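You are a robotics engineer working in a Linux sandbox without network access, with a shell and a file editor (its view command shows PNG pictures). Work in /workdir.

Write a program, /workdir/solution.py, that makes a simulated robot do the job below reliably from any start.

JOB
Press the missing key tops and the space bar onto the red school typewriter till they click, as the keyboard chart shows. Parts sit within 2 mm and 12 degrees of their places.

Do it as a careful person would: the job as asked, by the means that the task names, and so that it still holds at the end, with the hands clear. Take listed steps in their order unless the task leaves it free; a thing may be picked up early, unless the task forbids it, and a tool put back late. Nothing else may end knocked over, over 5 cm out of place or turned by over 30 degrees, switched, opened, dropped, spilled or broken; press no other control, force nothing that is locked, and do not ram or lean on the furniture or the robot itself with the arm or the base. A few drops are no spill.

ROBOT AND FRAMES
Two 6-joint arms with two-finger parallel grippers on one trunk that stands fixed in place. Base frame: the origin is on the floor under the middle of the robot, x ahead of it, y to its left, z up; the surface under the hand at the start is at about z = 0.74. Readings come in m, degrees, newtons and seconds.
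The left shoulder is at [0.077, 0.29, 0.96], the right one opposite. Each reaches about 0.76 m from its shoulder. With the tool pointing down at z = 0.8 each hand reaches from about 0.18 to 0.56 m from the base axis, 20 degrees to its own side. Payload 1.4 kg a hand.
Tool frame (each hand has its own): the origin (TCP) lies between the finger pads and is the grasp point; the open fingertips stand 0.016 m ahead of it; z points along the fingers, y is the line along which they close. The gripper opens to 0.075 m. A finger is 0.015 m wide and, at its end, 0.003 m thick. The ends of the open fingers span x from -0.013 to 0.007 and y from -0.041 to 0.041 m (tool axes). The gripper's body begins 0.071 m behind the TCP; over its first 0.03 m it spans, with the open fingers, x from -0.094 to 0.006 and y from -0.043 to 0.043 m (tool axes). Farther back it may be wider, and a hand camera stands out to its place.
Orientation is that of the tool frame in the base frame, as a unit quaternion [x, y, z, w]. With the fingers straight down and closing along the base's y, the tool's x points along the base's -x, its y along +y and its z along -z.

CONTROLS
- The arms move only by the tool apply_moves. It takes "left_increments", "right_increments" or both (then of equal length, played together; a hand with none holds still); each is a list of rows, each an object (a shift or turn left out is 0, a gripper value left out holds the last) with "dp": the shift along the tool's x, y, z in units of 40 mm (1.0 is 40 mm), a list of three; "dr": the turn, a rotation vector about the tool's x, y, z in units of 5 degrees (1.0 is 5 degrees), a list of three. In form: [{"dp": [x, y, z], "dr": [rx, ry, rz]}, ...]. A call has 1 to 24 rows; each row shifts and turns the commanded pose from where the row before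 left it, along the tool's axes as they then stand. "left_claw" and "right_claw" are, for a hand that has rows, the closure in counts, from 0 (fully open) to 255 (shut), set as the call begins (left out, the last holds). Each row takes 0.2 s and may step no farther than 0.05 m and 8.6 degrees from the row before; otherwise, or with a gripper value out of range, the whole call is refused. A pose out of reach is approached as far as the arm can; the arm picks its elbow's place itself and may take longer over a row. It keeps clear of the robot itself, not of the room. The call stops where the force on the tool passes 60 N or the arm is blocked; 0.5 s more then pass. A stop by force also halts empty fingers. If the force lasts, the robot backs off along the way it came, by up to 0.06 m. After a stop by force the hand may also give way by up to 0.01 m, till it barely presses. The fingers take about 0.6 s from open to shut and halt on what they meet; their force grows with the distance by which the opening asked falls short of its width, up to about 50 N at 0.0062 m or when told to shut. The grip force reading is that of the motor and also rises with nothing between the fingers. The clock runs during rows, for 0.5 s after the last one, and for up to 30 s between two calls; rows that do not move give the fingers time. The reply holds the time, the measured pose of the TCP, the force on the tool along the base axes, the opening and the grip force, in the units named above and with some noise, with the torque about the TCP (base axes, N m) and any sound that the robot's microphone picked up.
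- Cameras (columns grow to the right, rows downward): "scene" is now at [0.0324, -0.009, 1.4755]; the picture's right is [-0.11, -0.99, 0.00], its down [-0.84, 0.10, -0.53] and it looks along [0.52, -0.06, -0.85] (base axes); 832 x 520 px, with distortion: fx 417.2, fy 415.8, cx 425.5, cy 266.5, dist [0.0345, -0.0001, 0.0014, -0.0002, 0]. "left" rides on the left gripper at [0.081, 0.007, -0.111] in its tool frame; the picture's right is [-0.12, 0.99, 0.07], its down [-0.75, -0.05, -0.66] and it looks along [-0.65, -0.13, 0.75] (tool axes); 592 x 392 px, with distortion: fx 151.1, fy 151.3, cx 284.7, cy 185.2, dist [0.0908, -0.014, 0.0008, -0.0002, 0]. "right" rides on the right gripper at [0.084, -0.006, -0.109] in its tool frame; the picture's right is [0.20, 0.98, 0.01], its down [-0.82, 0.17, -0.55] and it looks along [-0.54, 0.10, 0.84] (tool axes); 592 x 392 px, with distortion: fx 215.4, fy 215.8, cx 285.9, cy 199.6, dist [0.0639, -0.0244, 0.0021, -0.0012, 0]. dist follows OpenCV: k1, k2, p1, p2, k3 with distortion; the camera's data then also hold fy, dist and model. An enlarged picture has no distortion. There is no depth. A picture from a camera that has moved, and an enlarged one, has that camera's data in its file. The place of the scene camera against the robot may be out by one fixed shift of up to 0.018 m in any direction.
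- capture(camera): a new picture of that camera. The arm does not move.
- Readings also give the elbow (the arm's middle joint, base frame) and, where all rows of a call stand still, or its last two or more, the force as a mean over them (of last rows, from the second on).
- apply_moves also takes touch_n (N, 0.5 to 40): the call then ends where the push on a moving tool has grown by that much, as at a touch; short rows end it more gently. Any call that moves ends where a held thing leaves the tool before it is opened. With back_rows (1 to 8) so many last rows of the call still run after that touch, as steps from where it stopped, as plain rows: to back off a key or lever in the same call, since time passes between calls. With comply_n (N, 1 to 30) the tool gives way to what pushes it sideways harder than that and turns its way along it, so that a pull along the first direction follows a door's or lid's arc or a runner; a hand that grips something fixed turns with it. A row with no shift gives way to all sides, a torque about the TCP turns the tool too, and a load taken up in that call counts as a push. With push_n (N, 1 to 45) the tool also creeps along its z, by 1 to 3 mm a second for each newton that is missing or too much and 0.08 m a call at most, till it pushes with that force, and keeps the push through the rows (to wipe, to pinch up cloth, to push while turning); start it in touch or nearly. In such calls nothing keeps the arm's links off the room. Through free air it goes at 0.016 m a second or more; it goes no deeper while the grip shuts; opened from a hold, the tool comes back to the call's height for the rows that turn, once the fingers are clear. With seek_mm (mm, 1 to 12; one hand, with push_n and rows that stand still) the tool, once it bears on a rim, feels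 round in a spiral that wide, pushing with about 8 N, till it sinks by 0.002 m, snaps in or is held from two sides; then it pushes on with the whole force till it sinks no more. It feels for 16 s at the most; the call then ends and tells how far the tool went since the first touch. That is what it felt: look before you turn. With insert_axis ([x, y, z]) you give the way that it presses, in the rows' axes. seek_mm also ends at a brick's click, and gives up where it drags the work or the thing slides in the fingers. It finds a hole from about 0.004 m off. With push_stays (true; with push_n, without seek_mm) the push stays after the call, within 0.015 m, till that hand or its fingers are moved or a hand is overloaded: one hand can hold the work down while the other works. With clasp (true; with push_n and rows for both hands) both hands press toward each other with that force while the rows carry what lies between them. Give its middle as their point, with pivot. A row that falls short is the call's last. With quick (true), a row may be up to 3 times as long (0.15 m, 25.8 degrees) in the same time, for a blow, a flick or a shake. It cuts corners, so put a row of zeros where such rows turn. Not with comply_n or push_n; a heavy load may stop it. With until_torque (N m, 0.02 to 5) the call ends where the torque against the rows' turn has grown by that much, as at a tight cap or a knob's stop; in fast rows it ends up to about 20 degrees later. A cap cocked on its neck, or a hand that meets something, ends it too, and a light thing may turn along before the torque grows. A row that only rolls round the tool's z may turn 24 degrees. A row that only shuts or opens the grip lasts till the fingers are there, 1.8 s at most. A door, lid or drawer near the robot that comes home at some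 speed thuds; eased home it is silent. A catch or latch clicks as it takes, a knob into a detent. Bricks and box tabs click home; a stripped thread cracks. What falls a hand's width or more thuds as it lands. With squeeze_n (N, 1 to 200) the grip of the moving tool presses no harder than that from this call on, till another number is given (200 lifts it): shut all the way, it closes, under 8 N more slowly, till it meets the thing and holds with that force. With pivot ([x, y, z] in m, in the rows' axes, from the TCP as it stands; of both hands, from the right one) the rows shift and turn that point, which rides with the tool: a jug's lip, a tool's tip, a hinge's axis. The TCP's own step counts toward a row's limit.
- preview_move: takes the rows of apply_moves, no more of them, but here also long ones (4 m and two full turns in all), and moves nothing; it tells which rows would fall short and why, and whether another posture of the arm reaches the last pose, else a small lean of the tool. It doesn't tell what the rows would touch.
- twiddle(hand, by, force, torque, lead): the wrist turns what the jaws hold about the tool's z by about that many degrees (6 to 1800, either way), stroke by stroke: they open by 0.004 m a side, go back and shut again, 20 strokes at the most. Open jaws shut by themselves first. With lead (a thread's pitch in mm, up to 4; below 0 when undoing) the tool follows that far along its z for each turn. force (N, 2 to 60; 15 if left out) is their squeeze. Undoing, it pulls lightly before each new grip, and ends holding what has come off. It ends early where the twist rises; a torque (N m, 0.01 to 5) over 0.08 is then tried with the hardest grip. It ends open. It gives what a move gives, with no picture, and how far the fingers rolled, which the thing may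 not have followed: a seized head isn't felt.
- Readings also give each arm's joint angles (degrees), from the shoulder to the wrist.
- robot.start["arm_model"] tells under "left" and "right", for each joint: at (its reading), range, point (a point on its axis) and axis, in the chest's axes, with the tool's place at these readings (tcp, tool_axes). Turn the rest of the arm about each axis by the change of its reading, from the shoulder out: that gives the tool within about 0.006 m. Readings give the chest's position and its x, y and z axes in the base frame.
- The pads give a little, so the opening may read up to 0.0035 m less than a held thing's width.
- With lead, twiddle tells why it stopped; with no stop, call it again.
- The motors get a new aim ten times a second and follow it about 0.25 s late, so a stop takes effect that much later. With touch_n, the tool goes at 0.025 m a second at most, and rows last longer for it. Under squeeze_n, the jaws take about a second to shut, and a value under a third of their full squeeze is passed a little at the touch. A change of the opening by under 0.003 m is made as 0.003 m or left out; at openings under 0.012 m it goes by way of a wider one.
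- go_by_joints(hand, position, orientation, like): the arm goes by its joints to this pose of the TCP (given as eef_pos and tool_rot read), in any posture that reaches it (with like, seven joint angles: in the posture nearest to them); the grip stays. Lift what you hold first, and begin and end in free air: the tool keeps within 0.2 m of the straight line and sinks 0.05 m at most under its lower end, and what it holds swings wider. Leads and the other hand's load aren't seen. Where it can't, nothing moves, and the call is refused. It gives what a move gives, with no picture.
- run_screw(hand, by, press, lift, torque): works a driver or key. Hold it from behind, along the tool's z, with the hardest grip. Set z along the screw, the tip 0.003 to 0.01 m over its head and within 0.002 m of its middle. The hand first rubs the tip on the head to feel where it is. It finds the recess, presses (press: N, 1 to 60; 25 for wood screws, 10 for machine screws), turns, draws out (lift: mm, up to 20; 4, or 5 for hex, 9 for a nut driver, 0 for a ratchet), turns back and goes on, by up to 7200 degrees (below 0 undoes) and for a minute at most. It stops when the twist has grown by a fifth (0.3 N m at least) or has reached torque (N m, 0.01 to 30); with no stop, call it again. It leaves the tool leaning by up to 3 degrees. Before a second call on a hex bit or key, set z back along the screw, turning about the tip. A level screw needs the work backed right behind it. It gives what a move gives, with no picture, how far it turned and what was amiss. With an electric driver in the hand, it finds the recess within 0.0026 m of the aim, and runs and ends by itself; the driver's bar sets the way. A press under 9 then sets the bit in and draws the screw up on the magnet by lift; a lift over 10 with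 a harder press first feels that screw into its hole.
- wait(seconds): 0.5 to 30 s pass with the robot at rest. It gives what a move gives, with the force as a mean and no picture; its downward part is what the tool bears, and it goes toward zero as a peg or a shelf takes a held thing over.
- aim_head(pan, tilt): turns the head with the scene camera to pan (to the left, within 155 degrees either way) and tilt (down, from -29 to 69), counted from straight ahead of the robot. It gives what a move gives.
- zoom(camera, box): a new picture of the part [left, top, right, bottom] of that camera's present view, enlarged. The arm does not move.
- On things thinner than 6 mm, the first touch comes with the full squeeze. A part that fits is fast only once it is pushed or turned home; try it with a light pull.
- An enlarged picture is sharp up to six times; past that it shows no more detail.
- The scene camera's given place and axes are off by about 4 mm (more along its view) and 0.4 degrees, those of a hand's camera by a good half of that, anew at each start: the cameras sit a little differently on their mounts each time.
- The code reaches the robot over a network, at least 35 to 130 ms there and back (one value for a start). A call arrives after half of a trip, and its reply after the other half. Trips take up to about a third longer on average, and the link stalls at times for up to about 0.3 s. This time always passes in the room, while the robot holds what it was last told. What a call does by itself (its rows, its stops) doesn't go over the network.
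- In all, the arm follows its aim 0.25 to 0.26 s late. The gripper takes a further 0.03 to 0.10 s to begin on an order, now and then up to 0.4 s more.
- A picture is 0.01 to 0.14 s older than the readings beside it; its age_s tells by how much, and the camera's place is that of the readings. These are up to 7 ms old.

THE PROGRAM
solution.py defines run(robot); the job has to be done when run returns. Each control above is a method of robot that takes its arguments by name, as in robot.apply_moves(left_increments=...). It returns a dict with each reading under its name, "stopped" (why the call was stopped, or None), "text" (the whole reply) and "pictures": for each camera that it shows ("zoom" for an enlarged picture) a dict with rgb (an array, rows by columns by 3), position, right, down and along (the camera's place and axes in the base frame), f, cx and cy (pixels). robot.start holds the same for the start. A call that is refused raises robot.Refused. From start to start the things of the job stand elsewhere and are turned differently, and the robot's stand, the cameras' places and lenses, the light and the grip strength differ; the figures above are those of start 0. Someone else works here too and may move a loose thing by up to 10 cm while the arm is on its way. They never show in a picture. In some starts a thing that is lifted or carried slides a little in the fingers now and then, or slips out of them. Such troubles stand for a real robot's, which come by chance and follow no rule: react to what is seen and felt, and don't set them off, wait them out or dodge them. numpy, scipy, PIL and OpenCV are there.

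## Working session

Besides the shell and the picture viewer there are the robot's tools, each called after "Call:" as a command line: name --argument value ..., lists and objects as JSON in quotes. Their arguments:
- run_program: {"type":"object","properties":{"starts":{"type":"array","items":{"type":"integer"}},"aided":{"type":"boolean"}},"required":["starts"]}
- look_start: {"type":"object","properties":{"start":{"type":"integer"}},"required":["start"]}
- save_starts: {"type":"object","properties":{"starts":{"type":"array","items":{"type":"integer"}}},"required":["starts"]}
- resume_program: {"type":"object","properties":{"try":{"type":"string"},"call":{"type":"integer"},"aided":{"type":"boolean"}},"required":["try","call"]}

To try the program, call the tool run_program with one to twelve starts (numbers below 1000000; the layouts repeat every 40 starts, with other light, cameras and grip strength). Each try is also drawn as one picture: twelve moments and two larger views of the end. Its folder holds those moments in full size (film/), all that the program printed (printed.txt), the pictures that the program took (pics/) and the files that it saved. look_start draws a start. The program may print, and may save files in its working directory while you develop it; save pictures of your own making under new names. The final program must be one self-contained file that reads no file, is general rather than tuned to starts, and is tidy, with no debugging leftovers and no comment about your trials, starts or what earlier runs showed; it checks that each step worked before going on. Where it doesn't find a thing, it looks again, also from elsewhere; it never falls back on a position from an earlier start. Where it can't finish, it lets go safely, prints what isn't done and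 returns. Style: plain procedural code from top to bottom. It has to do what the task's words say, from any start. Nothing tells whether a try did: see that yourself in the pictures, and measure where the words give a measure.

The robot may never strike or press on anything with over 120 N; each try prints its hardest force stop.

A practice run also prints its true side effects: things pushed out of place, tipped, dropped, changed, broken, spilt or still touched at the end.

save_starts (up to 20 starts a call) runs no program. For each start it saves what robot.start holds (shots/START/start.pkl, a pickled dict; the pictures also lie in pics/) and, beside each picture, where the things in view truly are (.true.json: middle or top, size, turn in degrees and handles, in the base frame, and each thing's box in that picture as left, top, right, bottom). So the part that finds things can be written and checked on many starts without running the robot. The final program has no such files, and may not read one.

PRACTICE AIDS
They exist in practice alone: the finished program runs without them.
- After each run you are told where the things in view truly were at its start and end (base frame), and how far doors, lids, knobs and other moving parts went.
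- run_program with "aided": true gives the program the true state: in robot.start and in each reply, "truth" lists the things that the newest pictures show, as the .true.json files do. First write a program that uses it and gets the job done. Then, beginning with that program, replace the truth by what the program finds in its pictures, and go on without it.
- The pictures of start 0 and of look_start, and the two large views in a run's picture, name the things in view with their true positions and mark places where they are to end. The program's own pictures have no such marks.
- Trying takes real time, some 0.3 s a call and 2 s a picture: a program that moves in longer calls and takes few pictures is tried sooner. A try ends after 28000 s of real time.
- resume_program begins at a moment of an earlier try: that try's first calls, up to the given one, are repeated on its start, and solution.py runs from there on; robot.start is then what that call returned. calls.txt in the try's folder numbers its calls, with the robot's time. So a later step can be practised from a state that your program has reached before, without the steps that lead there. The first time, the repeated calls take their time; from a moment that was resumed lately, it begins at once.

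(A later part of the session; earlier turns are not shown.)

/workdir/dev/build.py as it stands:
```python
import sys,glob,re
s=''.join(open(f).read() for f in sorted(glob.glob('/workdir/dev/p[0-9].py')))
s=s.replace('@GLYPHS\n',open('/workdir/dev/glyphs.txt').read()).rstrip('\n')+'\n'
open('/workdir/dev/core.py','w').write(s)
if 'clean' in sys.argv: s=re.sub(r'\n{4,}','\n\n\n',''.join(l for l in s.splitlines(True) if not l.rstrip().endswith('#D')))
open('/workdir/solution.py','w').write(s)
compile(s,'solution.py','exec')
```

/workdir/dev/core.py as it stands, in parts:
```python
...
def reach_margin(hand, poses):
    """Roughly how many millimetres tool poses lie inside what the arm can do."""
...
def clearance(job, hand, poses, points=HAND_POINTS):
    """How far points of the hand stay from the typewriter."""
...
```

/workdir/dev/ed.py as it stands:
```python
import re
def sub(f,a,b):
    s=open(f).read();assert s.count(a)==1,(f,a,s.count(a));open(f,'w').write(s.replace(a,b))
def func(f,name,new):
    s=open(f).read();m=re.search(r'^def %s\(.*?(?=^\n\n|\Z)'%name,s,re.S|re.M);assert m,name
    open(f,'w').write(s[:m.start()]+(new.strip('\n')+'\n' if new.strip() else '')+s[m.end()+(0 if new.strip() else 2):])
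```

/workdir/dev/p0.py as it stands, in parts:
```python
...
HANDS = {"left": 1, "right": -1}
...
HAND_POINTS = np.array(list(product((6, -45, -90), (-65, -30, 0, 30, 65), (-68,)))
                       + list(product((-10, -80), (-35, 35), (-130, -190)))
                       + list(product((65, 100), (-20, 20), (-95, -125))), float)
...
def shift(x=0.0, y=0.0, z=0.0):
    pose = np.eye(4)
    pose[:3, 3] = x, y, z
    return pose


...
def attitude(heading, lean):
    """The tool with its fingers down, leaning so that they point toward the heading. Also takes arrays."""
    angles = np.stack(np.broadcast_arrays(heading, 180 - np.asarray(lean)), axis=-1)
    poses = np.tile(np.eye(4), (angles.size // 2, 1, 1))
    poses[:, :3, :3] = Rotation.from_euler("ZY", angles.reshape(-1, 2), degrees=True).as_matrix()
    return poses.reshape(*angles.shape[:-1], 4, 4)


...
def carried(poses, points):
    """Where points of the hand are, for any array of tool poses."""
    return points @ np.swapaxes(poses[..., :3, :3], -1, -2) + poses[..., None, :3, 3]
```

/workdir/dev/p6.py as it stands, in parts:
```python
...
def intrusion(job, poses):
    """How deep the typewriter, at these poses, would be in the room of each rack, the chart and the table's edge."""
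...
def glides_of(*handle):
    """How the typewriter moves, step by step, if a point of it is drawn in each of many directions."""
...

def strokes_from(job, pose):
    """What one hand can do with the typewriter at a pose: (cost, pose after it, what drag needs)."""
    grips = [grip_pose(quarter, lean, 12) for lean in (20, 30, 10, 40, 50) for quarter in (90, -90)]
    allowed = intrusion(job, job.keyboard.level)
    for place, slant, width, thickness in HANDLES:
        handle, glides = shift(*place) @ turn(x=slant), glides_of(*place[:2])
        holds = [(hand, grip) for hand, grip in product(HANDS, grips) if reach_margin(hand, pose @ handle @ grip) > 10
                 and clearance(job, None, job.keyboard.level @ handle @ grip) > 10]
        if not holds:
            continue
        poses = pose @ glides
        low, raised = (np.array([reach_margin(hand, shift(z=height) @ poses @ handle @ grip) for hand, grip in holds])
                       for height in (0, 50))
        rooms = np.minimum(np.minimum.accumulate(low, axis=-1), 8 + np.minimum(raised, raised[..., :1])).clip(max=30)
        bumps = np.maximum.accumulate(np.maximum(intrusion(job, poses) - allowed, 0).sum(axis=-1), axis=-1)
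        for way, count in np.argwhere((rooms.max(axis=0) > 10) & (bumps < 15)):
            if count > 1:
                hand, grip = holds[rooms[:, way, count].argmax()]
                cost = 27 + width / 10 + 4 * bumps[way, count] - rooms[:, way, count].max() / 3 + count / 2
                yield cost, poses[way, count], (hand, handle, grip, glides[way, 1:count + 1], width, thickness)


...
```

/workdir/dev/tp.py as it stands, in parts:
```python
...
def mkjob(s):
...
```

```bash
cd /workdir/dev && cp p6.py old/p6_pt.py && cp p0.py old/p0_pt.py && cat > e32.py <<'E'
from ed import *
import re
s=open('p0.py').read()
s=re.sub(r'# Where to take it, by.*?\nHANDLES = .*?\n','''# Where to take it, by the front rim or by either end of its roller, with which opening, and with which leans of the hand.
# At the left end the hand has to pass under the return lever.
HANDLES = [((8.0, -139.5, 23.0), 25, (20, 30, 10, 40, 50, -20, -30, -10, -40, -50)),
           ((163.0, 87.5, 104.0), 58, (40, 50, 30, 60, 20)), ((-147.0, 87.5, 104.0), 58, (-65, -70))]
''',s);open('p0.py','w').write(s)
func('p6.py','strokes_from','''
def strokes_from(job, pose):
    """What one hand can do with the typewriter at a pose: (cost, pose after it, what drag needs)."""
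    allowed = intrusion(job, job.keyboard.level)
    for place, width, leans in HANDLES:
        handle, glides = shift(*place), glides_of(*place[:2])
        grips = [attitude(180 * (lean > 0), abs(lean)) @ shift(1, 0, -9) for lean in leans]
        holds = [(hand, grip) for hand, grip in product(HANDS, grips) if reach_margin(hand, pose @ handle @ grip) > 10]
        if not holds:
            continue
        poses = pose @ glides
        low, raised = (np.array([reach_margin(hand, shift(z=height) @ poses @ handle @ grip) for hand, grip in holds])
                       for height in (0, 50))
        rooms = np.minimum(np.minimum.accumulate(low, axis=-1), 8 + np.minimum(raised, raised[..., :1])).clip(max=30)
        bumps = np.maximum.accumulate(np.maximum(intrusion(job, poses) - allowed, 0).sum(axis=-1), axis=-1)
        for way, count in np.argwhere((rooms.max(axis=0) > 10) & (bumps < 15)):
            if count > 1:
                hand, grip = holds[rooms[:, way, count].argmax()]
                cost = 22 + width / 3 + 4 * bumps[way, count] - rooms[:, way, count].max() / 3 + count / 2
                yield cost, poses[way, count], (hand, handle, grip, glides[way, 1:count + 1], width)
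''')
E
python3 e32.py && python3 build.py && python3 - <<'E'
from tp import *
job=mkjob(19)
for place,w,leans in HANDLES:
    print([(l,round(clearance(job,None,job.keyboard.level@shift(*place)@attitude(180*(l>0),abs(l))@shift(1,0,-9))),round(carried(shift(*place)@attitude(180*(l>0),abs(l))@shift(1,0,-9),HAND_POINTS)[:,2].min())) for l in leans])
E
sed -i 's/(20, 30, 10, 40, 50, -20, -30, -10, -40, -50)/(20, 30, 10, 40, -20, -30, -10, -40)/' p0.py; python3 build.py; timeout 500 python3 tp.py 19 33 27 3 34 16 37
```

```text
[(20, 24, 86), (30, 13, 63), (10, 29, 98), (40, 9, 38), (50, -8, 12), (-20, 24, 86), (-30, 13, 63), (-10, 29, 98), (-40, 9, 38), (-50, -9, 12)]
[(40, 44, 119), (50, 40, 93), (30, 36, 144), (60, 36, 69), (20, 26, 167)]
[(-65, 29, 56), (-70, 25, 45)]
19 8420 | r-147,87 q-90 l65 n6/7>(593,-85,157) i0 | r-147,87 q-90 l65 n6/6>(569,-47,132) i0 | r8,-139 q-90 l40 n4/5>(551,-85,116) i0 | r8,-139 q-90 l30 n10/3>(458,-94,73) i1 | l-147,87 q-90 l65 n7/2>(534,-124,48) i0 | r8,-139 q-90 l10 n8/1>(528,-39,15) i0 => 31 K pull 0 34s
33 7831 | l163,87 q90 l40 n9/5>(507,40,226) i0 | l8,-139 q90 l40 n4/4>(551,105,230) i0 | l163,87 q90 l40 n10/3>(610,48,269) i0 | l8,-139 q90 l30 n7/2>(554,5,-61) i0 | r8,-139 q90 l40 n9/1>(458,-14,-24) i0 => 12  pull 0 17s
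27 4732 | l8,-139 q90 l40 n4/3>(628,20,-72) i0 | r163,87 q90 l40 n8/2>(651,-39,-40) i0 | r8,-139 q90 l40 n7/1>(557,-53,-14) i0 => 13  pull 0 9s
3 905 | l8,-139 q90 l20 n7/2>(516,120,-69) i15 | l8,-139 q90 l20 n10/1>(473,31,-27) i0 => 34  pull 0 10s
34 81 => 81 Z SH pull 0 1s
16 5103 | l8,-139 q90 l40 n10/3>(598,42,-47) i0 | r163,87 q90 l50 n5/2>(630,36,-26) i0 | l8,-139 q-90 l20 n7/1>(542,0,0) i0 => 12  pull 0 12s
37 4717 | l8,-139 q90 l40 n6/2>(594,29,-69) i0 | l8,-139 q90 l10 n10/1>(550,-59,-27) i0 => 12  pull 0 5s
```

```bash
cd /workdir/dev && wc -l p*.py && cat p0.py
```

```text
  162 p0.py
  201 p1.py
  146 p2.py
  220 p3.py
  100 p4.py
  230 p5.py
  201 p6.py
  164 p7.py
  136 p9.py
 1560 total
"""Fit the missing key tops and the space bar to the school typewriter.

The hand cameras locate the keyboard and the racks by their lettering, and every approach is
corrected from those pictures. Lengths are in millimetres, angles in degrees, poses are 4 x 4.
A thing's own frame has x to the right, y to its back and z up. A part's frame lies in its top face.
"""
from contextlib import suppress
from functools import lru_cache
from itertools import product
from types import SimpleNamespace

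import cv2
import numpy as np
from numpy.linalg import inv, norm
from scipy.ndimage import minimum_filter
from scipy.optimize import linear_sum_assignment
from scipy.spatial.transform import Rotation
import pickle, time  #D
np.set_printoptions(suppress=True, linewidth=200, precision=2)  #D

LIMIT = 0  #D
HANDS = {"left": 1, "right": -1}

# Outlines of the lettering, in tenths of a millimetre from the middle of a key.
@GLYPHS
GLYPHS["fingertips"] = "-12,0 12,0 21,13 35,100 -35,100 -21,13"
GLYPHS["socket"] = "-11,-30 11,-30 11,30 -11,30"
GLYPH_FIELDS = {"SHIFT": (7.0, 2.8), "fingertips": (8.0, 5.0)}

# Rows of the keyboard: legends, x of the first key, pitch, y, z.
FITTED_ROWS = [
    (list("234567890"), -77.7, 18.49, -48.75, 66.4),
    (list("QWERTYUIOP") + ["half"], -87.1, 18.39, -67.8, 57.45),
    ([";", "cent"], 83.1, 17.95, -86.35, 48.5),
    ([",", "/"], 55.5, 36.75, -105.25, 39.5),
]
PLAIN_ROWS = [
    (["-"], 88.7, 0.0, -48.75, 66.4),
    (["BACK", "TAB"], -98.5, 210.0, -48.75, 66.4),
    (["REL"], 117.0, 0.0, -77.0, 48.5),
    (["LOCK"], -99.5, 0.0, -86.35, 48.5),
    (["."], 73.9, 0.0, -105.25, 39.5),
]
MISSING_ROWS = [
    (["space bar"], 8.0, 0.0, -124.6, 37.0),
    (["SHIFT"], 111.05, 0.0, -106.2, 39.5),
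    (list("MNBVCXZ"), 36.95, -18.49, -105.05, 39.5),
    (["SHIFT"], -94.1, 0.0, -106.2, 39.5),
    (list("LKJHGFDSA"), 65.0, -18.13, -86.35, 48.5),
]
COLOURS = {"2QAZ0P;/- half cent": (205, 140, 138), "3WSX9OL.": (195, 170, 62), "4EDC8IK,": (105, 155, 98),
           "5RFV6TGB7YHNUJM": (110, 150, 185)}
IVORY, RED = (205, 200, 180), (150, 65, 60)
KEY_SIZE = (14.3, 13.0, 10.0)
PART_SIZES = {"SHIFT": (16.7, 13.0, 10.0), "space bar": (124.6, 15.0, 11.0)}
CUBE = np.array(list(product((-1, 1), repeat=3)))

# Boxes round the typewriter: left, right, front, back, top.
TYPEWRITER_BOXES = [
    (-125, 140, -150, -75, 50),
    (-130, 145, -75, -35, 70),
    (-130, 145, -35, 55, 110),
    (-165, 175, 55, 148, 150),
    (-182, -140, 15, 130, 150),
]
# For sliding it: its outline and how its weight bears on the table.
FOOTPRINT = np.array([(x, y, 0) for x in np.linspace(-128, 142, 8) for y in np.linspace(-144, 140, 8)
                      if x in (-128, 142) or y in (-144, 140)])
CARRIAGE_CORNERS = np.array(list(product((-170, 0, 175), (55, 145), (0,))) + [(-128, -144, 0), (142, -144, 0)])
WEIGHT_CENTRE, FEET_RADIUS = (5.0, 10.0), 133.0
# Where to take it, by the front rim or by either end of its roller, with which opening, and with which leans of the hand.
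# At the left end the hand has to pass under the return lever.
HANDLES = [((8.0, -139.5, 23.0), 25, (20, 30, 10, 40, -20, -30, -10, -40)),
           ((163.0, 87.5, 104.0), 58, (40, 50, 30, 60, 20)), ((-147.0, 87.5, 104.0), 58, (-65, -70))]

# The racks: pegs, label, and the board's half width, front, top, bottom and back without and with the bar.
PEGS = [(47.63 * column, 41.69 * row, 0.0) for row in (1, 0, -1) for column in (-1, 0, 1)]
BAR_PEGS, PEG_TOP = (0.0, 83.5, 1.0), -5.5
LABEL = list(zip("KEYTOPS", (-20.67, -13.92, -7.54, 0.84, 7.52, 14.58, 21.0)))
LABEL_Y, LABEL_Z, LABEL_SIZE = -69.5, -15.35, 0.885
BOARD_SIDE, BOARD_FRONT, BOARD_TOP, BOARD_BOTTOM = 78.95, -76.95, -15.7, -23.7
BOARD_BACKS = (70.9, 100.3)

# The corner of the fingertips that faces the camera, in the tool frame.
FINGERTIP = (6.5, 0.0, 16.0)
# Points on the gripper's body, wrist and camera that have to stay off the typewriter.
HAND_POINTS = np.array(list(product((6, -45, -90), (-65, -30, 0, 30, 65), (-68,)))
                       + list(product((-10, -80), (-35, 35), (-130, -190)))
                       + list(product((65, 100), (-20, 20), (-95, -125))), float)

# How far from their expected places marks are sought, pass by pass.
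NEAR, FAR, WIDE = (8, 2.5), (25, 8, 2.5), (70, 25, 8, 2.5)


class Setback(Exception):
    """A step did not work out."""


# ---------------------------------------------------------------- geometry

def shift(x=0.0, y=0.0, z=0.0):
    pose = np.eye(4)
    pose[:3, 3] = x, y, z
    return pose


def turn(x=0.0, y=0.0, z=0.0):
    pose = np.eye(4)
    pose[:3, :3] = cv2.Rodrigues(np.radians([x, y, z]))[0]
    return pose


def scaled(factor):
    return np.diag([factor, factor, factor, 1.0])


def rigid(pose):
    return pose @ scaled(1 / norm(pose[:3, 0]))


def turn_of(pose):
    return Rotation.from_matrix(pose[:3, :3]).as_rotvec(degrees=True)


def yaw_of(pose):
    return np.degrees(np.arctan2(-pose[0, 1], pose[1, 1]))


def bearing_of(vectors):
    return np.degrees(np.arctan2(vectors[..., 1], vectors[..., 0]))


def attitude(heading, lean):
    """The tool with its fingers down, leaning so that they point toward the heading. Also takes arrays."""
    angles = np.stack(np.broadcast_arrays(heading, 180 - np.asarray(lean)), axis=-1)
    poses = np.tile(np.eye(4), (angles.size // 2, 1, 1))
    poses[:, :3, :3] = Rotation.from_euler("ZY", angles.reshape(-1, 2), degrees=True).as_matrix()
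    return poses.reshape(*angles.shape[:-1], 4, 4)


def apply(matrix, points):
    return np.asarray(points, float) @ matrix[:3, :3].T + matrix[:3, 3]


def project(matrix, points):
    rays = apply(matrix, points)
    return rays[..., :2] / np.maximum(rays[..., 2:], 1e-3)


def unit(vectors):
    return vectors / norm(vectors, axis=-1, keepdims=True)


def dot(first, second):
    return (first * second).sum(axis=-1)


def carried(poses, points):
    """Where points of the hand are, for any array of tool poses."""
    return points @ np.swapaxes(poses[..., :3, :3], -1, -2) + poses[..., None, :3, 3]
```

```bash
cd /workdir/dev && cat p6.py
```

```text
# ---------------------------------------------------------------- sliding things within reach

def intrusion(job, poses):
    """How deep the typewriter, at these poses, would be in the room of each rack, the chart and the table's edge."""
    bench = bench_of(job)
    rooms = [(rack.level, FOOTPRINT, (-100, 100, -100, rack.back + 22)) for rack in job.racks]
    rooms += [(bench, CARRIAGE_CORNERS, (130, 900, 220, 900)), (bench, FOOTPRINT, (-900, 900, -900, -125))]
    depths = []
    for frame, points, (left, right, front, back) in rooms:
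        x, y, _ = np.moveaxis(carried(inv(frame) @ poses, points), -1, 0)
        depths.append(np.min([x - left, right - x, y - front, back - y], axis=0).max(axis=-1))
    return np.maximum(np.stack(depths, axis=-1), 0)


@lru_cache(maxsize=None)
def glides_of(*handle):
    """How the typewriter moves, step by step, if a point of it is drawn in each of many directions."""
    lever = np.subtract(handle, WEIGHT_CENTRE)
    glides = []
    for angle in np.radians(np.arange(0, 360, 15)):
        x, y = 20 * np.cos(angle), 20 * np.sin(angle)
        yaw = np.degrees((lever[0] * y - lever[1] * x) / (lever @ lever + FEET_RADIUS ** 2))
        step = shift(x, y) @ shift(*handle) @ turn(z=yaw) @ inv(shift(*handle))
        glides.append([np.linalg.matrix_power(step, count) for count in range(11)])
    return np.array(glides)


def strokes_from(job, pose):
    """What one hand can do with the typewriter at a pose: (cost, pose after it, what drag needs)."""
    allowed = intrusion(job, job.keyboard.level)
    for place, width, leans in HANDLES:
        handle, glides = shift(*place), glides_of(*place[:2])
        grips = [attitude(180 * (lean > 0), abs(lean)) @ shift(1, 0, -9) for lean in leans]
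        holds = [(hand, grip) for hand, grip in product(HANDS, grips) if reach_margin(hand, pose @ handle @ grip) > 10]
        if not holds:
            continue
        poses = pose @ glides
        low, raised = (np.array([reach_margin(hand, shift(z=height) @ poses @ handle @ grip) for hand, grip in holds])
                       for height in (0, 50))
        rooms = np.minimum(np.minimum.accumulate(low, axis=-1), 8 + np.minimum(raised, raised[..., :1])).clip(max=30)
        bumps = np.maximum.accumulate(np.maximum(intrusion(job, poses) - allowed, 0).sum(axis=-1), axis=-1)
        for way, count in np.argwhere((rooms.max(axis=0) > 10) & (bumps < 15)):
            if count > 1:
                hand, grip = holds[rooms[:, way, count].argmax()]
                cost = 22 + width / 3 + 4 * bumps[way, count] - rooms[:, way, count].max() / 3 + count / 2
                yield cost, poses[way, count], (hand, handle, grip, glides[way, 1:count + 1], width)


def plan_strokes(job):
    """Search for strokes that are worth their trouble, toward a place between the racks where the keys face the robot."""
    bench, start = bench_of(job), job.keyboard.level
    to_goal = inv(bench @ shift(0, np.clip(540 - norm(bench[:2, 3]), 30, 110)))
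    plans, best = [(0, 0, start, [])], (hardship(job, start), [])
    for _ in range(8):
        cells = {}
        for _, spent, pose, strokes in plans:
            for cost, end, stroke in strokes_from(job, pose):
                off = to_goal @ end
                promise = spent + cost + norm(off[:2, 3]) + 4 * abs(yaw_of(off))
                cell = (*np.round(end[:2, 3] / 35), round(yaw_of(end) / 12))
                if spent + cost < best[0] and promise < cells.get(cell, (np.inf,))[0]:
                    cells[cell] = promise, spent + cost, end, strokes + [stroke]
        plans = sorted(cells.values(), key=lambda plan: plan[0])[:30]
        for _, spent, pose, strokes in plans[:12]:
            if abs(yaw_of(to_goal @ pose)) < 60 and spent < best[0]:
                best = min(best, (spent + hardship(job, pose), strokes), key=lambda plan: plan[0])
    plan_strokes.info = best[0]  #D
    return best[1]


def take_hold(job, hand, thing, thickness):
    """Close the fingers on a handle, and work them down it till they span its thickness or get no deeper."""
    for _ in range(6):
        before = tool_pose(job, hand)
        play(job, hand, [{}] * 6, 0, squeeze_n=6)
        note(job, " hold", opening(job, hand), (inv(before) @ tool_pose(job, hand))[:3, 3], job.now[hand + "_force"])  #D
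        if opening(job, hand) > thickness or job.now[hand + "_force"][2] > 10:
            return
        centred = tool_pose(job, hand)[:3, 3] - before[:3, 3]
        play(job, hand, [{}] * 4, opening(job, hand) / 2 + 27)
        move(job, hand, shift(*centred - 8 * unit(frame_of(job, thing, hand)[:3, 2])) @ tool_pose(job, hand), 4)
    play(job, hand, [{}] * 6, 0, squeeze_n=6)


def haul(job, hand, thing, glide, squeeze):
    """Bring the gripped thing along a glide, without bearing down on it.

    The arm is soft, so its aim has to run ahead, and is taken back at the end.
    """
    aim = start = tool_pose(job, hand)
    way = [start] + [thing.level @ step @ inv(thing.level) @ start for step in glide]
    held = inv(start) @ frame_of(job, thing, hand)
    play(job, hand, [{}] * 3, 0, squeeze_n=squeeze)
    for _ in range(len(way) + 4):
        reached = tool_pose(job, hand)
        aim = reached if job.now["stopped"] else aim
        ahead = way[1 + np.argmin([norm((pose - reached)[:3, 3]) for pose in way]):]
        note(job, " haul", len(ahead), (aim - reached)[:3, 3], turn_of(inv(aim) @ reached), opening(job, hand), job.now[hand + "_force"], reached[2, 3] - start[2, 3])  #D
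        if opening(job, hand) < 2:
            break
        remember(thing, hand, reached @ held)
        if not ahead or "limit" in str(job.now["stopped"]) or norm((aim - reached)[:3, 3]) > 100:
            break
        level = np.clip(reached[2, 3] + 0.4 * (job.now[hand + "_force"][2] + 3), start[2, 3] - 4, start[2, 3] + 16)
        goal = shift(z=level - ahead[0][2, 3]) @ ahead[0]
        aim = aim @ inv(reached) @ goal
        move(job, hand, goal, 11)
    if not job.now["stopped"]:
        move(job, hand, tool_pose(job, hand) @ inv(aim) @ tool_pose(job, hand))
    if opening(job, hand) > 2:
        remember(thing, hand, tool_pose(job, hand) @ held)


def keep_in_sight(job, hand, thing):
    """Keys that face away from one hand may show to the other. If not, the hand's own way tells where they went."""
    for looker in sorted(HANDS, key=lambda looker: looker != hand):
        with suppress(Setback):
            overlook(job, looker, thing)
            return
        thing.seen.pop(looker, None)


def drag(job, thing, hand, handle, grip, glide, width, thickness, squeeze):
    """Take a thing by a handle and slide it over the table through the poses of a glide."""
    keep_in_sight(job, hand, thing)
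    make_room(job, hand)
    travel(job, hand, above(job, hand, thing, handle, grip, 80 - handle[2, 3] / 4), width)
    descend(job, hand, thing, handle, grip, (45, 30, 20, 8, 0, 0))
    snap(job, hand, tool_pose(job, hand)[:3, 3], 2)  #D
    before = apply(thing.level, thing.middle)
    note(job, " at handle", yaw_of(grip) - 90, np.degrees(np.arcsin(-grip[2, 0])), deviation(job, hand, thing, handle, grip)[:3, 3], job.now[hand + "_force"], *job.info)  #D
    take_hold(job, hand, thing, thickness)
    snap(job, hand, tool_pose(job, hand)[:3, 3], 3)  #D
    held = 2 < opening(job, hand) < 0.8 * width
    if held:
        haul(job, hand, thing, glide, squeeze)
        note(job, " eased", opening(job, hand), job.now[hand + "_force"], job.now[hand + "_wrist_torque"])  #D
    play(job, hand, [{}] * 4, opening(job, hand) + 16)
    lift(job, hand, thing, 80 - handle[2, 3] / 4)
    keep_in_sight(job, hand, thing)
    note(job, " slid", thing.level[:3, 3], yaw_of(thing.level), *job.info, *[(t["centre"], t["yaw"]) for t in job.truth or [] if "typew" in t["name"]])  #D
    thing.slid = thing.slid + (apply(thing.level, thing.middle) - before) * [1, 1, 0]
    if not held:
        raise Setback("the fingers found no hold to slide it by")


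def moved(thing, change):
    return SimpleNamespace(level=change @ thing.level, seen={hand: change @ pose for hand, pose in thing.seen.items()})


def plan_pull(job, room):
    """The shortest pull on its rack that lets the space bar be carried: zero if it needs none, None if none helps."""
    bar = job.parts[0]
    if not any(bar.on is rack for rack in job.racks):
        return np.zeros(3)
    shoulders = sorted(((shoulder_of(hand) - bar.on.level[:3, 3]) * [1, 1, 0] for hand in HANDS), key=norm)
    for shoulder, length in product(shoulders, (0, 25, 35, 45, 60, 80, 100)):
        way = length * unit(shoulder)
        if direct_carry(job, bar, (moved(bar.on, shift(*way)), bar.place)).room > room + 5 * (length > 0):
            return way
    return None


def hardship(job, pose):
    """What makes the work harder with the typewriter at this pose: changes of hands, slants, places out of reach."""
    keyboard = moved(job.keyboard, pose @ inv(job.keyboard.level))
    trial = SimpleNamespace(**{**vars(job), "working": None, "keyboard": keyboard})
    total = 300 * (plan_pull(trial, 9) is None)
    for part in job.parts:
        if part.on is not None and part.on is not job.keyboard:
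            source, press = (part.on, part.place), plan_press(trial, part)
            carry = direct_carry(trial, part, source)
            total += np.clip((56 - carry.merit) / 2, 0, 12) + max(48 - press.merit, 0) / 5 + 300 * (press.room < 12)
            if carry.room < 10 and part.name in GLYPHS:
                total += 300 * (best_hold(trial, part, grips_for(part), source, [source]).room < 10)
    return total


def slide_typewriter(job):
    """If the hands cannot work well on the typewriter as it stands, turn it to the robot and draw it near."""
    for _ in range(14):
        strokes = plan_strokes(job)
        note(job, "STROKES", job.keyboard.level[:3, 3], yaw_of(job.keyboard.level), [(s[0], len(s[3]), round(yaw_of(s[3][-1]))) for s in strokes], plan_strokes.info, time.process_time())  #D
        if not strokes:
            return
        attempt(job, drag, job.keyboard, *strokes[0], 35)


def slide_rack(job, rack, way):
    """Slide a rack some way over the table, by the bare peg that best leads it."""
    ahead = unit(way @ rack.level[:3, :3])
    pegs = [peg @ shift(z=PEG_TOP) for _, peg in bare_pegs(job, [rack])]
    if not pegs:
        raise Setback("its rack has no bare peg to slide it by")
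    grips = [grip_pose(0, lean, 7) for lean in (20, 30, 40)]
    hand, peg, grip = max(product(HANDS, pegs, grips), key=lambda hold: (
        ease(job, hold[0], rack, *hold[1:]) + ease(job, hold[0], rack, shift(*norm(way) * ahead) @ hold[1], hold[2])
        + hold[1][:3, 3] @ ahead / 5 - abs(np.cross(hold[1][:3, 3], ahead)[2]) / 2))
    drag(job, rack, hand, peg, grip, line(shift(), shift(*(norm(way) + 3) * ahead), 20), 25, 2, 15)
```

```bash
cd /workdir/dev && cat p1.py p2.py
```

```text
# ---------------------------------------------------------------- measuring in pictures

def chroma(rgb):
    rgb = np.float32(rgb)
    return rgb @ np.float32([[1, 0.5], [-1, 0.5], [0, -1]]) / (rgb.sum(axis=-1, keepdims=True) + 30)


def colour_of(name):
    return next((colour for legends, colour in COLOURS.items() if name in legends), IVORY)


def make_view(picture, eye):
    """Prepare a picture taken from the camera pose eye. White glare does not show in its colour layer."""
    rgb = picture["rgb"].astype(np.float32)
    red, green, blue = cv2.split(rgb)
    lens = np.array([[picture["f"], 0, picture["cx"]], [0, picture["f"], picture["cy"]], [0, 0, 1]])
    colour = cv2.max(cv2.max(red, green), blue) - 0.9 * cv2.min(cv2.min(red, green), blue)
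    return SimpleNamespace(eye=eye[:3, 3], matrix=lens @ inv(eye)[:3], focal=picture["f"], rgb=rgb,
                           grey=green, colour=colour, warmth=(red - blue) / (red + blue + 10))


def inside(view, pixels):
    rows, columns = view.grey.shape
    return ((pixels > 0) & (pixels < [columns - 1, rows - 1])).all(axis=-1)


def rectify(layer, matrix, columns, rows, step):
    """Resample the plane z = 0 of a frame, so many steps to either side of its origin."""
    grid = np.array([[step, 0, -columns * step], [0, step, -rows * step], [0, 0, 1]])
    return cv2.warpPerspective(layer, matrix[:, [0, 1, 3]] @ grid, (2 * columns + 1, 2 * rows + 1),
                               flags=cv2.INTER_LINEAR | cv2.WARP_INVERSE_MAP, borderMode=cv2.BORDER_REPLICATE)


@lru_cache(maxsize=None)
def template(letters, field, step, size=1.0):
    """Draw letters, given as (glyph, x), dark on a light field."""
    fine = 7
    shape = 2 * np.round(np.array(field) / step).astype(int) + 1
    sheet = np.full(shape[::-1] * fine, 255, np.uint8)
    for glyph, x in letters:
        rings = [np.array([corner.split(",") for corner in ring.split()], float) for ring in GLYPHS[glyph].split("|")]
        rings = [(ring * size / 10 + [x, 0]) * fine / step + (shape * fine - 1) / 2 for ring in rings]
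        cv2.fillPoly(sheet, [np.round(ring).astype(np.int32) for ring in rings], 0)
    sheet = cv2.resize(sheet.astype(np.float32), None, fx=1 / fine, fy=1 / fine, interpolation=cv2.INTER_AREA)
    return cv2.GaussianBlur(sheet, (0, 0), 0.6)


def match_glyph(view, pose, glyph, radius):
    """Seek a glyph near its expected pose. Returns the correlation and its offset in its own plane."""
    step = 0.5 if radius > 5 else 0.25
    field = GLYPH_FIELDS.get(glyph, (4.6, 4.6))
    matrix, spare = view.matrix @ pose, int(radius / step)
    best = 0.0, np.zeros(3)
    if matrix[2, 3] < 20:
        return best
    around = project(matrix, np.dstack([*np.mgrid[-4:5, -4:5][::-1] * step, np.zeros((9, 9))]))
    blur = np.exp(-((around - around[4, 4]) ** 2).sum(axis=2) / 1.3)
    wanted = cv2.filter2D(template(((glyph, 0),), field, step), -1, blur / blur.sum(), borderType=cv2.BORDER_REPLICATE)
    for layer in (view.grey, view.colour):
        patch = rectify(layer, matrix, wanted.shape[1] // 2 + spare, wanted.shape[0] // 2 + spare, step)
        scores = cv2.matchTemplate(patch - patch.mean(), wanted, cv2.TM_CCOEFF_NORMED)
        _, score, _, (x, y) = cv2.minMaxLoc(scores)
        if score > best[0] + 0.03 and 0 < x < 2 * spare and 0 < y < 2 * spare:
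            fractions = [(a - c) / min(2 * (a - 2 * b + c), -1e-9)
                         for a, b, c in (scores[y, x - 1:x + 2], scores[y - 1:y + 2, x])]
            offset = np.append((np.array([x, y]) + fractions - spare) * step, 0)
            corners = offset + [(u * field[0], v * field[1], 0) for u, v in product((-1, 1), repeat=2)]
            if inside(view, project(matrix, corners)).all():
                best = score, offset
    return best


def glyph_clues(view, pose, marks, radius):
    """A clue is a point of a model, the pixel where it shows, and the directions in which that counts."""
    clues = []
    for glyph, place in marks:
        score, offset = match_glyph(view, pose @ place, glyph, radius)
        if score > 0.72:
            clues.append((place[:3, 3], project(view.matrix @ pose @ place, offset), np.eye(2)))
    return clues


def outline_clues(view, pose, corners, layer, contrast, radius, spacing):
    """Clues along the silhouette of a convex body, which is brighter in the layer than what is round it."""
    matrix = view.matrix @ pose
    pixels = project(matrix, corners)
    hull = cv2.convexHull(pixels.astype(np.float32), returnPoints=False).ravel()
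    smooth = cv2.GaussianBlur(layer, (0, 0), 1.2)
    clues = []
    for a, b in zip(hull, np.roll(hull, -1)):
        count = int(round(norm(corners[b] - corners[a]) / spacing))
        if count == 0 or min(apply(matrix, corners[[a, b]])[:, 2]) < 5:
            continue
        along = unit(pixels[b] - pixels[a])
        outward = np.array([along[1], -along[0]])
        for share in (np.arange(count) + 0.5) / count:
            point = corners[a] + share * (corners[b] - corners[a])
            span = int(min(radius * view.focal / apply(matrix, point)[2], 60)) + 3
            line = project(matrix, point) + np.outer(np.arange(-span, span + 1), outward)
            line = line[inside(view, line)]
            if len(line) < span + 4:
                continue
            band = (line + np.outer([-2, 0, 2], along)[:, None]).astype(np.float32)
            profile = cv2.remap(smooth, band, None, cv2.INTER_LINEAR, borderMode=cv2.BORDER_REPLICATE).mean(axis=0)
            fall = profile[:-4] - profile[4:]
            k = int(fall.argmax())
            if fall[k] > contrast and 0 < k < len(fall) - 1:
                fraction = (fall[k - 1] - fall[k + 1]) / min(2 * (fall[k - 1] - 2 * fall[k] + fall[k + 1]), -1e-9)
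                clues.append((point, line[k + 2] + fraction * outward, 0.5 * np.outer(outward, outward)))
    return clues


def fit_pose(view, pose, clues, centre, tolerances, leeway=(30, 30, 30, 6, 6, 6)):
    """Fit a pose to clues, of which some are false.

    Returns the pose, which clues agree with it, and how uncertain the model's point centre remains.
    """
    if not clues:
        return pose, np.zeros(0, bool), np.inf
    points, pixels, senses = (np.array(column) for column in zip(*clues))
    prior = np.diag((0.3 / np.array(leeway)) ** 2)
    total = np.zeros(6)
    for tolerance in np.repeat(tolerances, 3):
        matrix = view.matrix @ pose
        shown = project(matrix, points)
        errors = (senses @ (shown - pixels)[..., None])[..., 0]
        slopes = senses @ (matrix[:2, :3] - shown[..., None] * matrix[2, :3]) / apply(matrix, points)[:, 2:, None]
        slopes = np.concatenate([slopes, np.radians(np.cross((points - centre)[:, None], slopes))], axis=2)
        weights = 1 / (1 + (norm(errors, axis=1) / tolerance) ** 2) ** 2
        normal = np.einsum("n,nij,nik->jk", weights, slopes, slopes) + prior * tolerance ** 2
        change = -np.linalg.solve(normal, np.einsum("n,nij,ni->j", weights, slopes, errors)
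                                  + prior @ total * tolerance ** 2)
        total += change
        pose = pose @ shift(*(centre + change[:3])) @ turn(*change[3:]) @ shift(*-centre)
    return pose, weights > 0.25, 0.15 * np.sqrt(np.trace(inv(normal)[:3, :3]))


def board_corners(back):
    return np.array(list(product((-BOARD_SIDE, BOARD_SIDE), (BOARD_FRONT, back), (BOARD_TOP, BOARD_BOTTOM))))


def locate(view, pose, marks, centre, radii, back=None, back_hidden=False):
    """Refine the pose of the keyboard, or of a rack whose board ends at back. None if it isn't there."""
    expected = apply(pose, centre)
    for radius in radii:
        clues = glyph_clues(view, pose, marks, radius)
        glyphs = len(clues)
        if back:
            edges = outline_clues(view, pose, board_corners(back), view.warmth, 0.1, radius, 7)
            clues += [clue for clue in edges if clue[0][2] > BOARD_TOP - 1 and (clue[0][1] < 60 or not back_hidden)]
        pose, agree, doubt = fit_pose(view, pose, clues, centre, np.geomspace(1.5 * radius, max(0.7, radius / 8), 4))
    locate.info = (int(agree[:glyphs].sum()), glyphs, int(agree[glyphs:].sum()), len(agree) - glyphs, round(float(doubt), 2))  #D
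    letters, edges = agree[:glyphs].sum(), agree[glyphs:].sum()
    surprise = norm(apply(pose, centre) - expected)
    enough = letters + edges / 5 >= (5 if surprise < 6 else 7) and (letters >= 3 or surprise < min(radii[0], 25))
    return pose if enough and agree.mean() > 0.55 and doubt < 1.5 and pose[2, 2] > 0.95 * norm(pose[:3, 2]) else None


def spot(view, layer, wanted, plane, step, extent):
    """Search a level plane for a pattern that is turned any way. Returns the best correlation and its pose."""
    count = int(extent / step)
    layer = cv2.GaussianBlur(layer, (0, 0), 0.4 * step * view.focal / norm(plane[:3, 3] - view.eye))
    found = []
    for yaw in np.arange(0, 360, 250 / wanted.shape[1]):
        patch = rectify(layer, view.matrix @ plane @ turn(z=yaw), count, count, step)
        patch[::2, ::2] += layer.std() / 4
        _, score, _, corner = cv2.minMaxLoc(cv2.matchTemplate(patch, wanted, cv2.TM_CCOEFF_NORMED))
        x, y = (np.array(corner) + np.array(wanted.shape[1::-1]) // 2 - count) * step
        found.append((score, plane @ turn(z=yaw) @ shift(x, y)))
    return max(found, key=lambda item: item[0])


def spot_keyboard(view, aim, size):
    """A first guess of the keyboard's pose, from the colours of its two full rows and the housing behind them."""
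    middle, step = np.array([-4, -53, 58]), 3
    sheet = np.full((17, 61, 3), RED)
    for legends, x, pitch, y, _ in FITTED_ROWS[:2]:
        for i, name in enumerate(legends[:10]):
            column, row = np.round(([x + pitch * i, y] - middle[:2]) / step).astype(int) + [30, 8]
            sheet[max(row - 3, 0):row + 4, max(column - 3, 0):] = colour_of(name)
    score, pose = spot(view, chroma(view.rgb), chroma(sheet), shift(*aim[:2], 800) @ scaled(size), step, 270)
    spot.score = score  #D
    return pose @ shift(*-middle) if score > 0.62 else None


def spot_rack(view, aim, size):
    """A first guess of a rack's pose, from its label."""
    wanted = template(tuple(LABEL), (31, 4.5), 1.0, LABEL_SIZE)
    score, pose = spot(view, view.grey, wanted, shift(*aim[:2], 752) @ scaled(size), 1.0, 170)
    spot.score = score  #D
    return pose @ shift(0, -LABEL_Y, -LABEL_Z) if score > 0.58 else None


def places_in(rows):
    return [(name, shift(x + pitch * i, y, z)) for names, x, pitch, y, z in rows for i, name in enumerate(names)]


def label_marks():
    return [(glyph, shift(x, LABEL_Y, LABEL_Z) @ scaled(LABEL_SIZE)) for glyph, x in LABEL]


# ---------------------------------------------------------------- moving the arms

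def tool_pose(job, hand):
    pose = shift(*1000 * np.array(job.now[hand + "_eef_pos"]))
    pose[:3, :3] = Rotation.from_quat(job.now[hand + "_tool_rot"]).as_matrix()
    return pose


def opening(job, hand):
    return 1000 * job.now[hand + "_width"]


def shoulder_of(hand):
    return np.array([60.0, 300.0 * HANDS[hand], 960.0])


def reach_margin(hand, poses):
    """Roughly how many millimetres tool poses lie inside what the arm can do."""
    across, fingers = poses[..., :3, 0], poses[..., :3, 2]
    wrist = poses[..., :3, 3] - 166 * fingers - 45 * across - shoulder_of(hand)
    outward = unit(wrist * [1, 1, 0])
    normal = np.cross([0, 0, 1], outward)
    link = unit(fingers - normal * dot(fingers, normal)[..., None])
    radius, height = dot(wrist - 74 * link, outward) - 20, (wrist - 74 * link)[..., 2]
    upper, lower, span = 264.0, 252.3, np.hypot(radius, height)
    bend = np.arccos(np.clip((span ** 2 - upper ** 2 - lower ** 2) / (2 * upper * lower), -1, 1))
    shoulder = np.arctan2(radius, height) - np.arctan2(lower * np.sin(bend), upper + lower * np.cos(bend))
    pitch = np.degrees(np.arctan2(dot(link, outward), link[..., 2]) % (2 * np.pi) - shoulder - bend) - 13.8
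    level = np.cross(normal, link)
    roll = np.degrees(np.arctan2(dot(np.cross(level, across), fingers), dot(level, across)))
    x, y, z = np.moveaxis(carried(poses, HAND_POINTS), -1, 0)
    off_trunk = np.max([x - 160, abs(y) - 420, z - 880], axis=0).min(axis=-1)
    return np.min([upper + lower - span, span - 170, 2 * (88 - abs(pitch)), 2 * (118 - abs(roll)), 2 * off_trunk], axis=0)


def clearance(job, hand, poses, points=HAND_POINTS):
    """How far points of the hand stay from the typewriter."""
    if job.keyboard is None:
        return np.full(poses.shape[:-2], np.inf)
    x, y, z = np.moveaxis(carried(inv(frame_of(job, job.keyboard, hand)) @ poses, points), -1, 0)
    return np.min([np.max([left - x, x - right, front - y, y - back, z - top], axis=0).min(axis=-1)
                   for left, right, front, back, top in TYPEWRITER_BOXES], axis=0)


def play(job, hand, rows, width=None, **options):
    if width is not None:
        options[hand + "_claw"] = int(np.clip(round(255 * (1 - width / 75)), 0, 255))
    for first in range(0, len(rows), 24):
        job.now = job.robot.apply_moves(**{hand + "_increments": rows[first:first + 24]}, **options)
        job.sounds.append(str(job.now.get("heard") or ""))
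        extra = {k: v for k, v in job.now.items() if not k.startswith(("left_", "right_", "chest", "head", "stopped in", "stops so")) and k not in ("text", "pictures", "truth", "clock") and v is not None and "joints allow" not in k}  #D
        extra and note(job, "  !", str(extra).replace("the commanded pose is now the measured one", "").replace("the force on the tool changed by as much as was asked; the commanded pose now lies on the row's line, as far along as the tool got", "touch").replace("approached as far as the arm can", "")[:300])  #D
        for part in job.parts:
            if part.on == hand and (opening(job, hand) < 7 or "left the tool" in job.now["text"]):
                part.on, part.place = None, tool_pose(job, hand)
                raise Setback("it slipped from the fingers")
        if job.now["stopped"] or "out of reach" in job.now["text"]:
            break


def follow(job, hand, poses, width=None, **options):
    rows = []
    for before, after in zip([tool_pose(job, hand)] + poses, poses):
        step = inv(before) @ after
        rows.append({"dp": (step[:3, 3] / 40).tolist(), "dr": (turn_of(step) / 5).tolist()})
    play(job, hand, rows, width, **options)


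def line(start, goal, stride):
    way, twist = goal[:3, 3] - start[:3, 3], turn_of(inv(start) @ goal)
    count = int(max(norm(way) / stride, norm(twist) / 8)) + 1
    return [shift(*way * i / count) @ start @ turn(*twist * i / count) for i in range(1, count + 1)]


def move(job, hand, goal, stride=10, width=None, **options):
    follow(job, hand, line(tool_pose(job, hand), goal, stride), width, **options)


def plan_way(job, hand, start, goal, margin):
    """Poses along the straight way, raised, drawn in and leaned wherever the typewriter or the arm's reach ask for it."""
    ends = np.array([[*pose[:3, 3], yaw_of(pose), np.degrees(np.arctan2(-pose[2, 0], -pose[2, 2]))]
                     for pose in (start, goal)])
    way = ends[1] - ends[0]
    shares = np.pad(np.linspace(0, 1, int(max(norm(way[:3]) / 30, norm(way[3:]) / 6)) + 2), 7, mode="edge")
    straight = ends[0] + np.outer(shares, way)
    rise, pull, lean = np.mgrid[0:200:20, 0:140:20, -10:25:5]
    inward = unit((shoulder_of(hand) - straight[:, :3]) * [1, 1, 0])
    span = 65 if job.parts[0].on == hand else 12
    tips = np.array([(span * np.cos(angle) * side, 0, 22 + span * np.sin(angle) * side)
                     for side, angle in product((-1, -0.5, 0, 0.5, 1), -np.radians(ends[:, 4]))])
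    lowest = min(start[2, 3], goal[2, 3], 810)
    layers, totals = [], [np.where((rise == 0) & (pull == 0) & (lean == 0), 0, np.inf)]
    for (*place, heading, leaning), back, share in zip(straight, inward, shares):
        poses = attitude(heading, leaning + lean)
        poses[..., :3, 3] = place + pull[..., None] * back + rise[..., None] * [0, 0, 1]
        from_ends = np.minimum(*(norm(poses[..., :2, 3] - end[:2], axis=-1) + abs(heading - end[3]) for end in ends))
        room = clearance(job, hand, poses, np.vstack([HAND_POINTS, tips]))
        lacks = [3 * (margin - reach_margin(hand, poses)), np.minimum(20 + from_ends / 3, 40) - room,
                 lowest + np.minimum(from_ends / 3, 15) - poses[..., 2, 3]]
        cost = (np.maximum(lacks, 0) ** 2).sum(axis=0) + (rise + pull + 4 * abs(lean)) / 4
        layers.append(poses)
        totals.append(cost + minimum_filter(totals[-1], 3))
    slants = [turn_of(inv(attitude(*end[3:])) @ pose) for end, pose in zip(ends, (start, goal))]
    way, chosen = [goal], totals[0]
    for poses, total, share in zip(layers[::-1], totals[::-1], shares[::-1]):
        best = np.unravel_index((total + minimum_filter(chosen, 3)).argmin(), total.shape)
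        chosen = np.full(total.shape, np.inf)
        chosen[best] = 0
        way.append(poses[best] @ turn(*(1 - share) * slants[0] + share * slants[1]))
    return [start] + way[::-1]


def travel(job, hand, goal, width=None):
    """Go through the air, turning the hand by way of straight ahead. Where the arm falls short, keep farther in."""
    for margin in (12, 20, 28, 36):
        way = plan_way(job, hand, tool_pose(job, hand), goal, margin)
        follow(job, hand, [pose for before, after in zip(way, way[1:]) if not np.allclose(before, after)
                           for pose in line(before, after, 45)], width)
        if job.now["stopped"]:
            break
        if norm(tool_pose(job, hand)[:3, 3] - goal[:3, 3]) < 40:
            return
    raise Setback("the hand did not get there")


def bench_of(job):
    """A level frame midway between the racks, with x toward the right one."""
    right, left = sorted((rack.level[:3, 3] for rack in job.racks), key=lambda middle: middle[1])
    return shift(*(left + right) / 2) @ turn(z=bearing_of(right - left))


def park(job, hand):
    """A wall may stand beside the bench, so the hand goes outward only once it is known how the bench runs."""
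    bearing = yaw_of(bench_of(job)) + 90 + 28 * HANDS[hand] if len(job.racks) == 2 else 0
    goal = shift(*shoulder_of(hand)) @ turn(z=bearing) @ shift(245, 0, 30) @ attitude(0, 12)
    if norm(goal[:3, 3] - tool_pose(job, hand)[:3, 3]) > 40:
        travel(job, hand, goal)


def make_room(job, hand):
    job.working = hand
    for other in HANDS:
        if other != hand:
            park(job, other)
```

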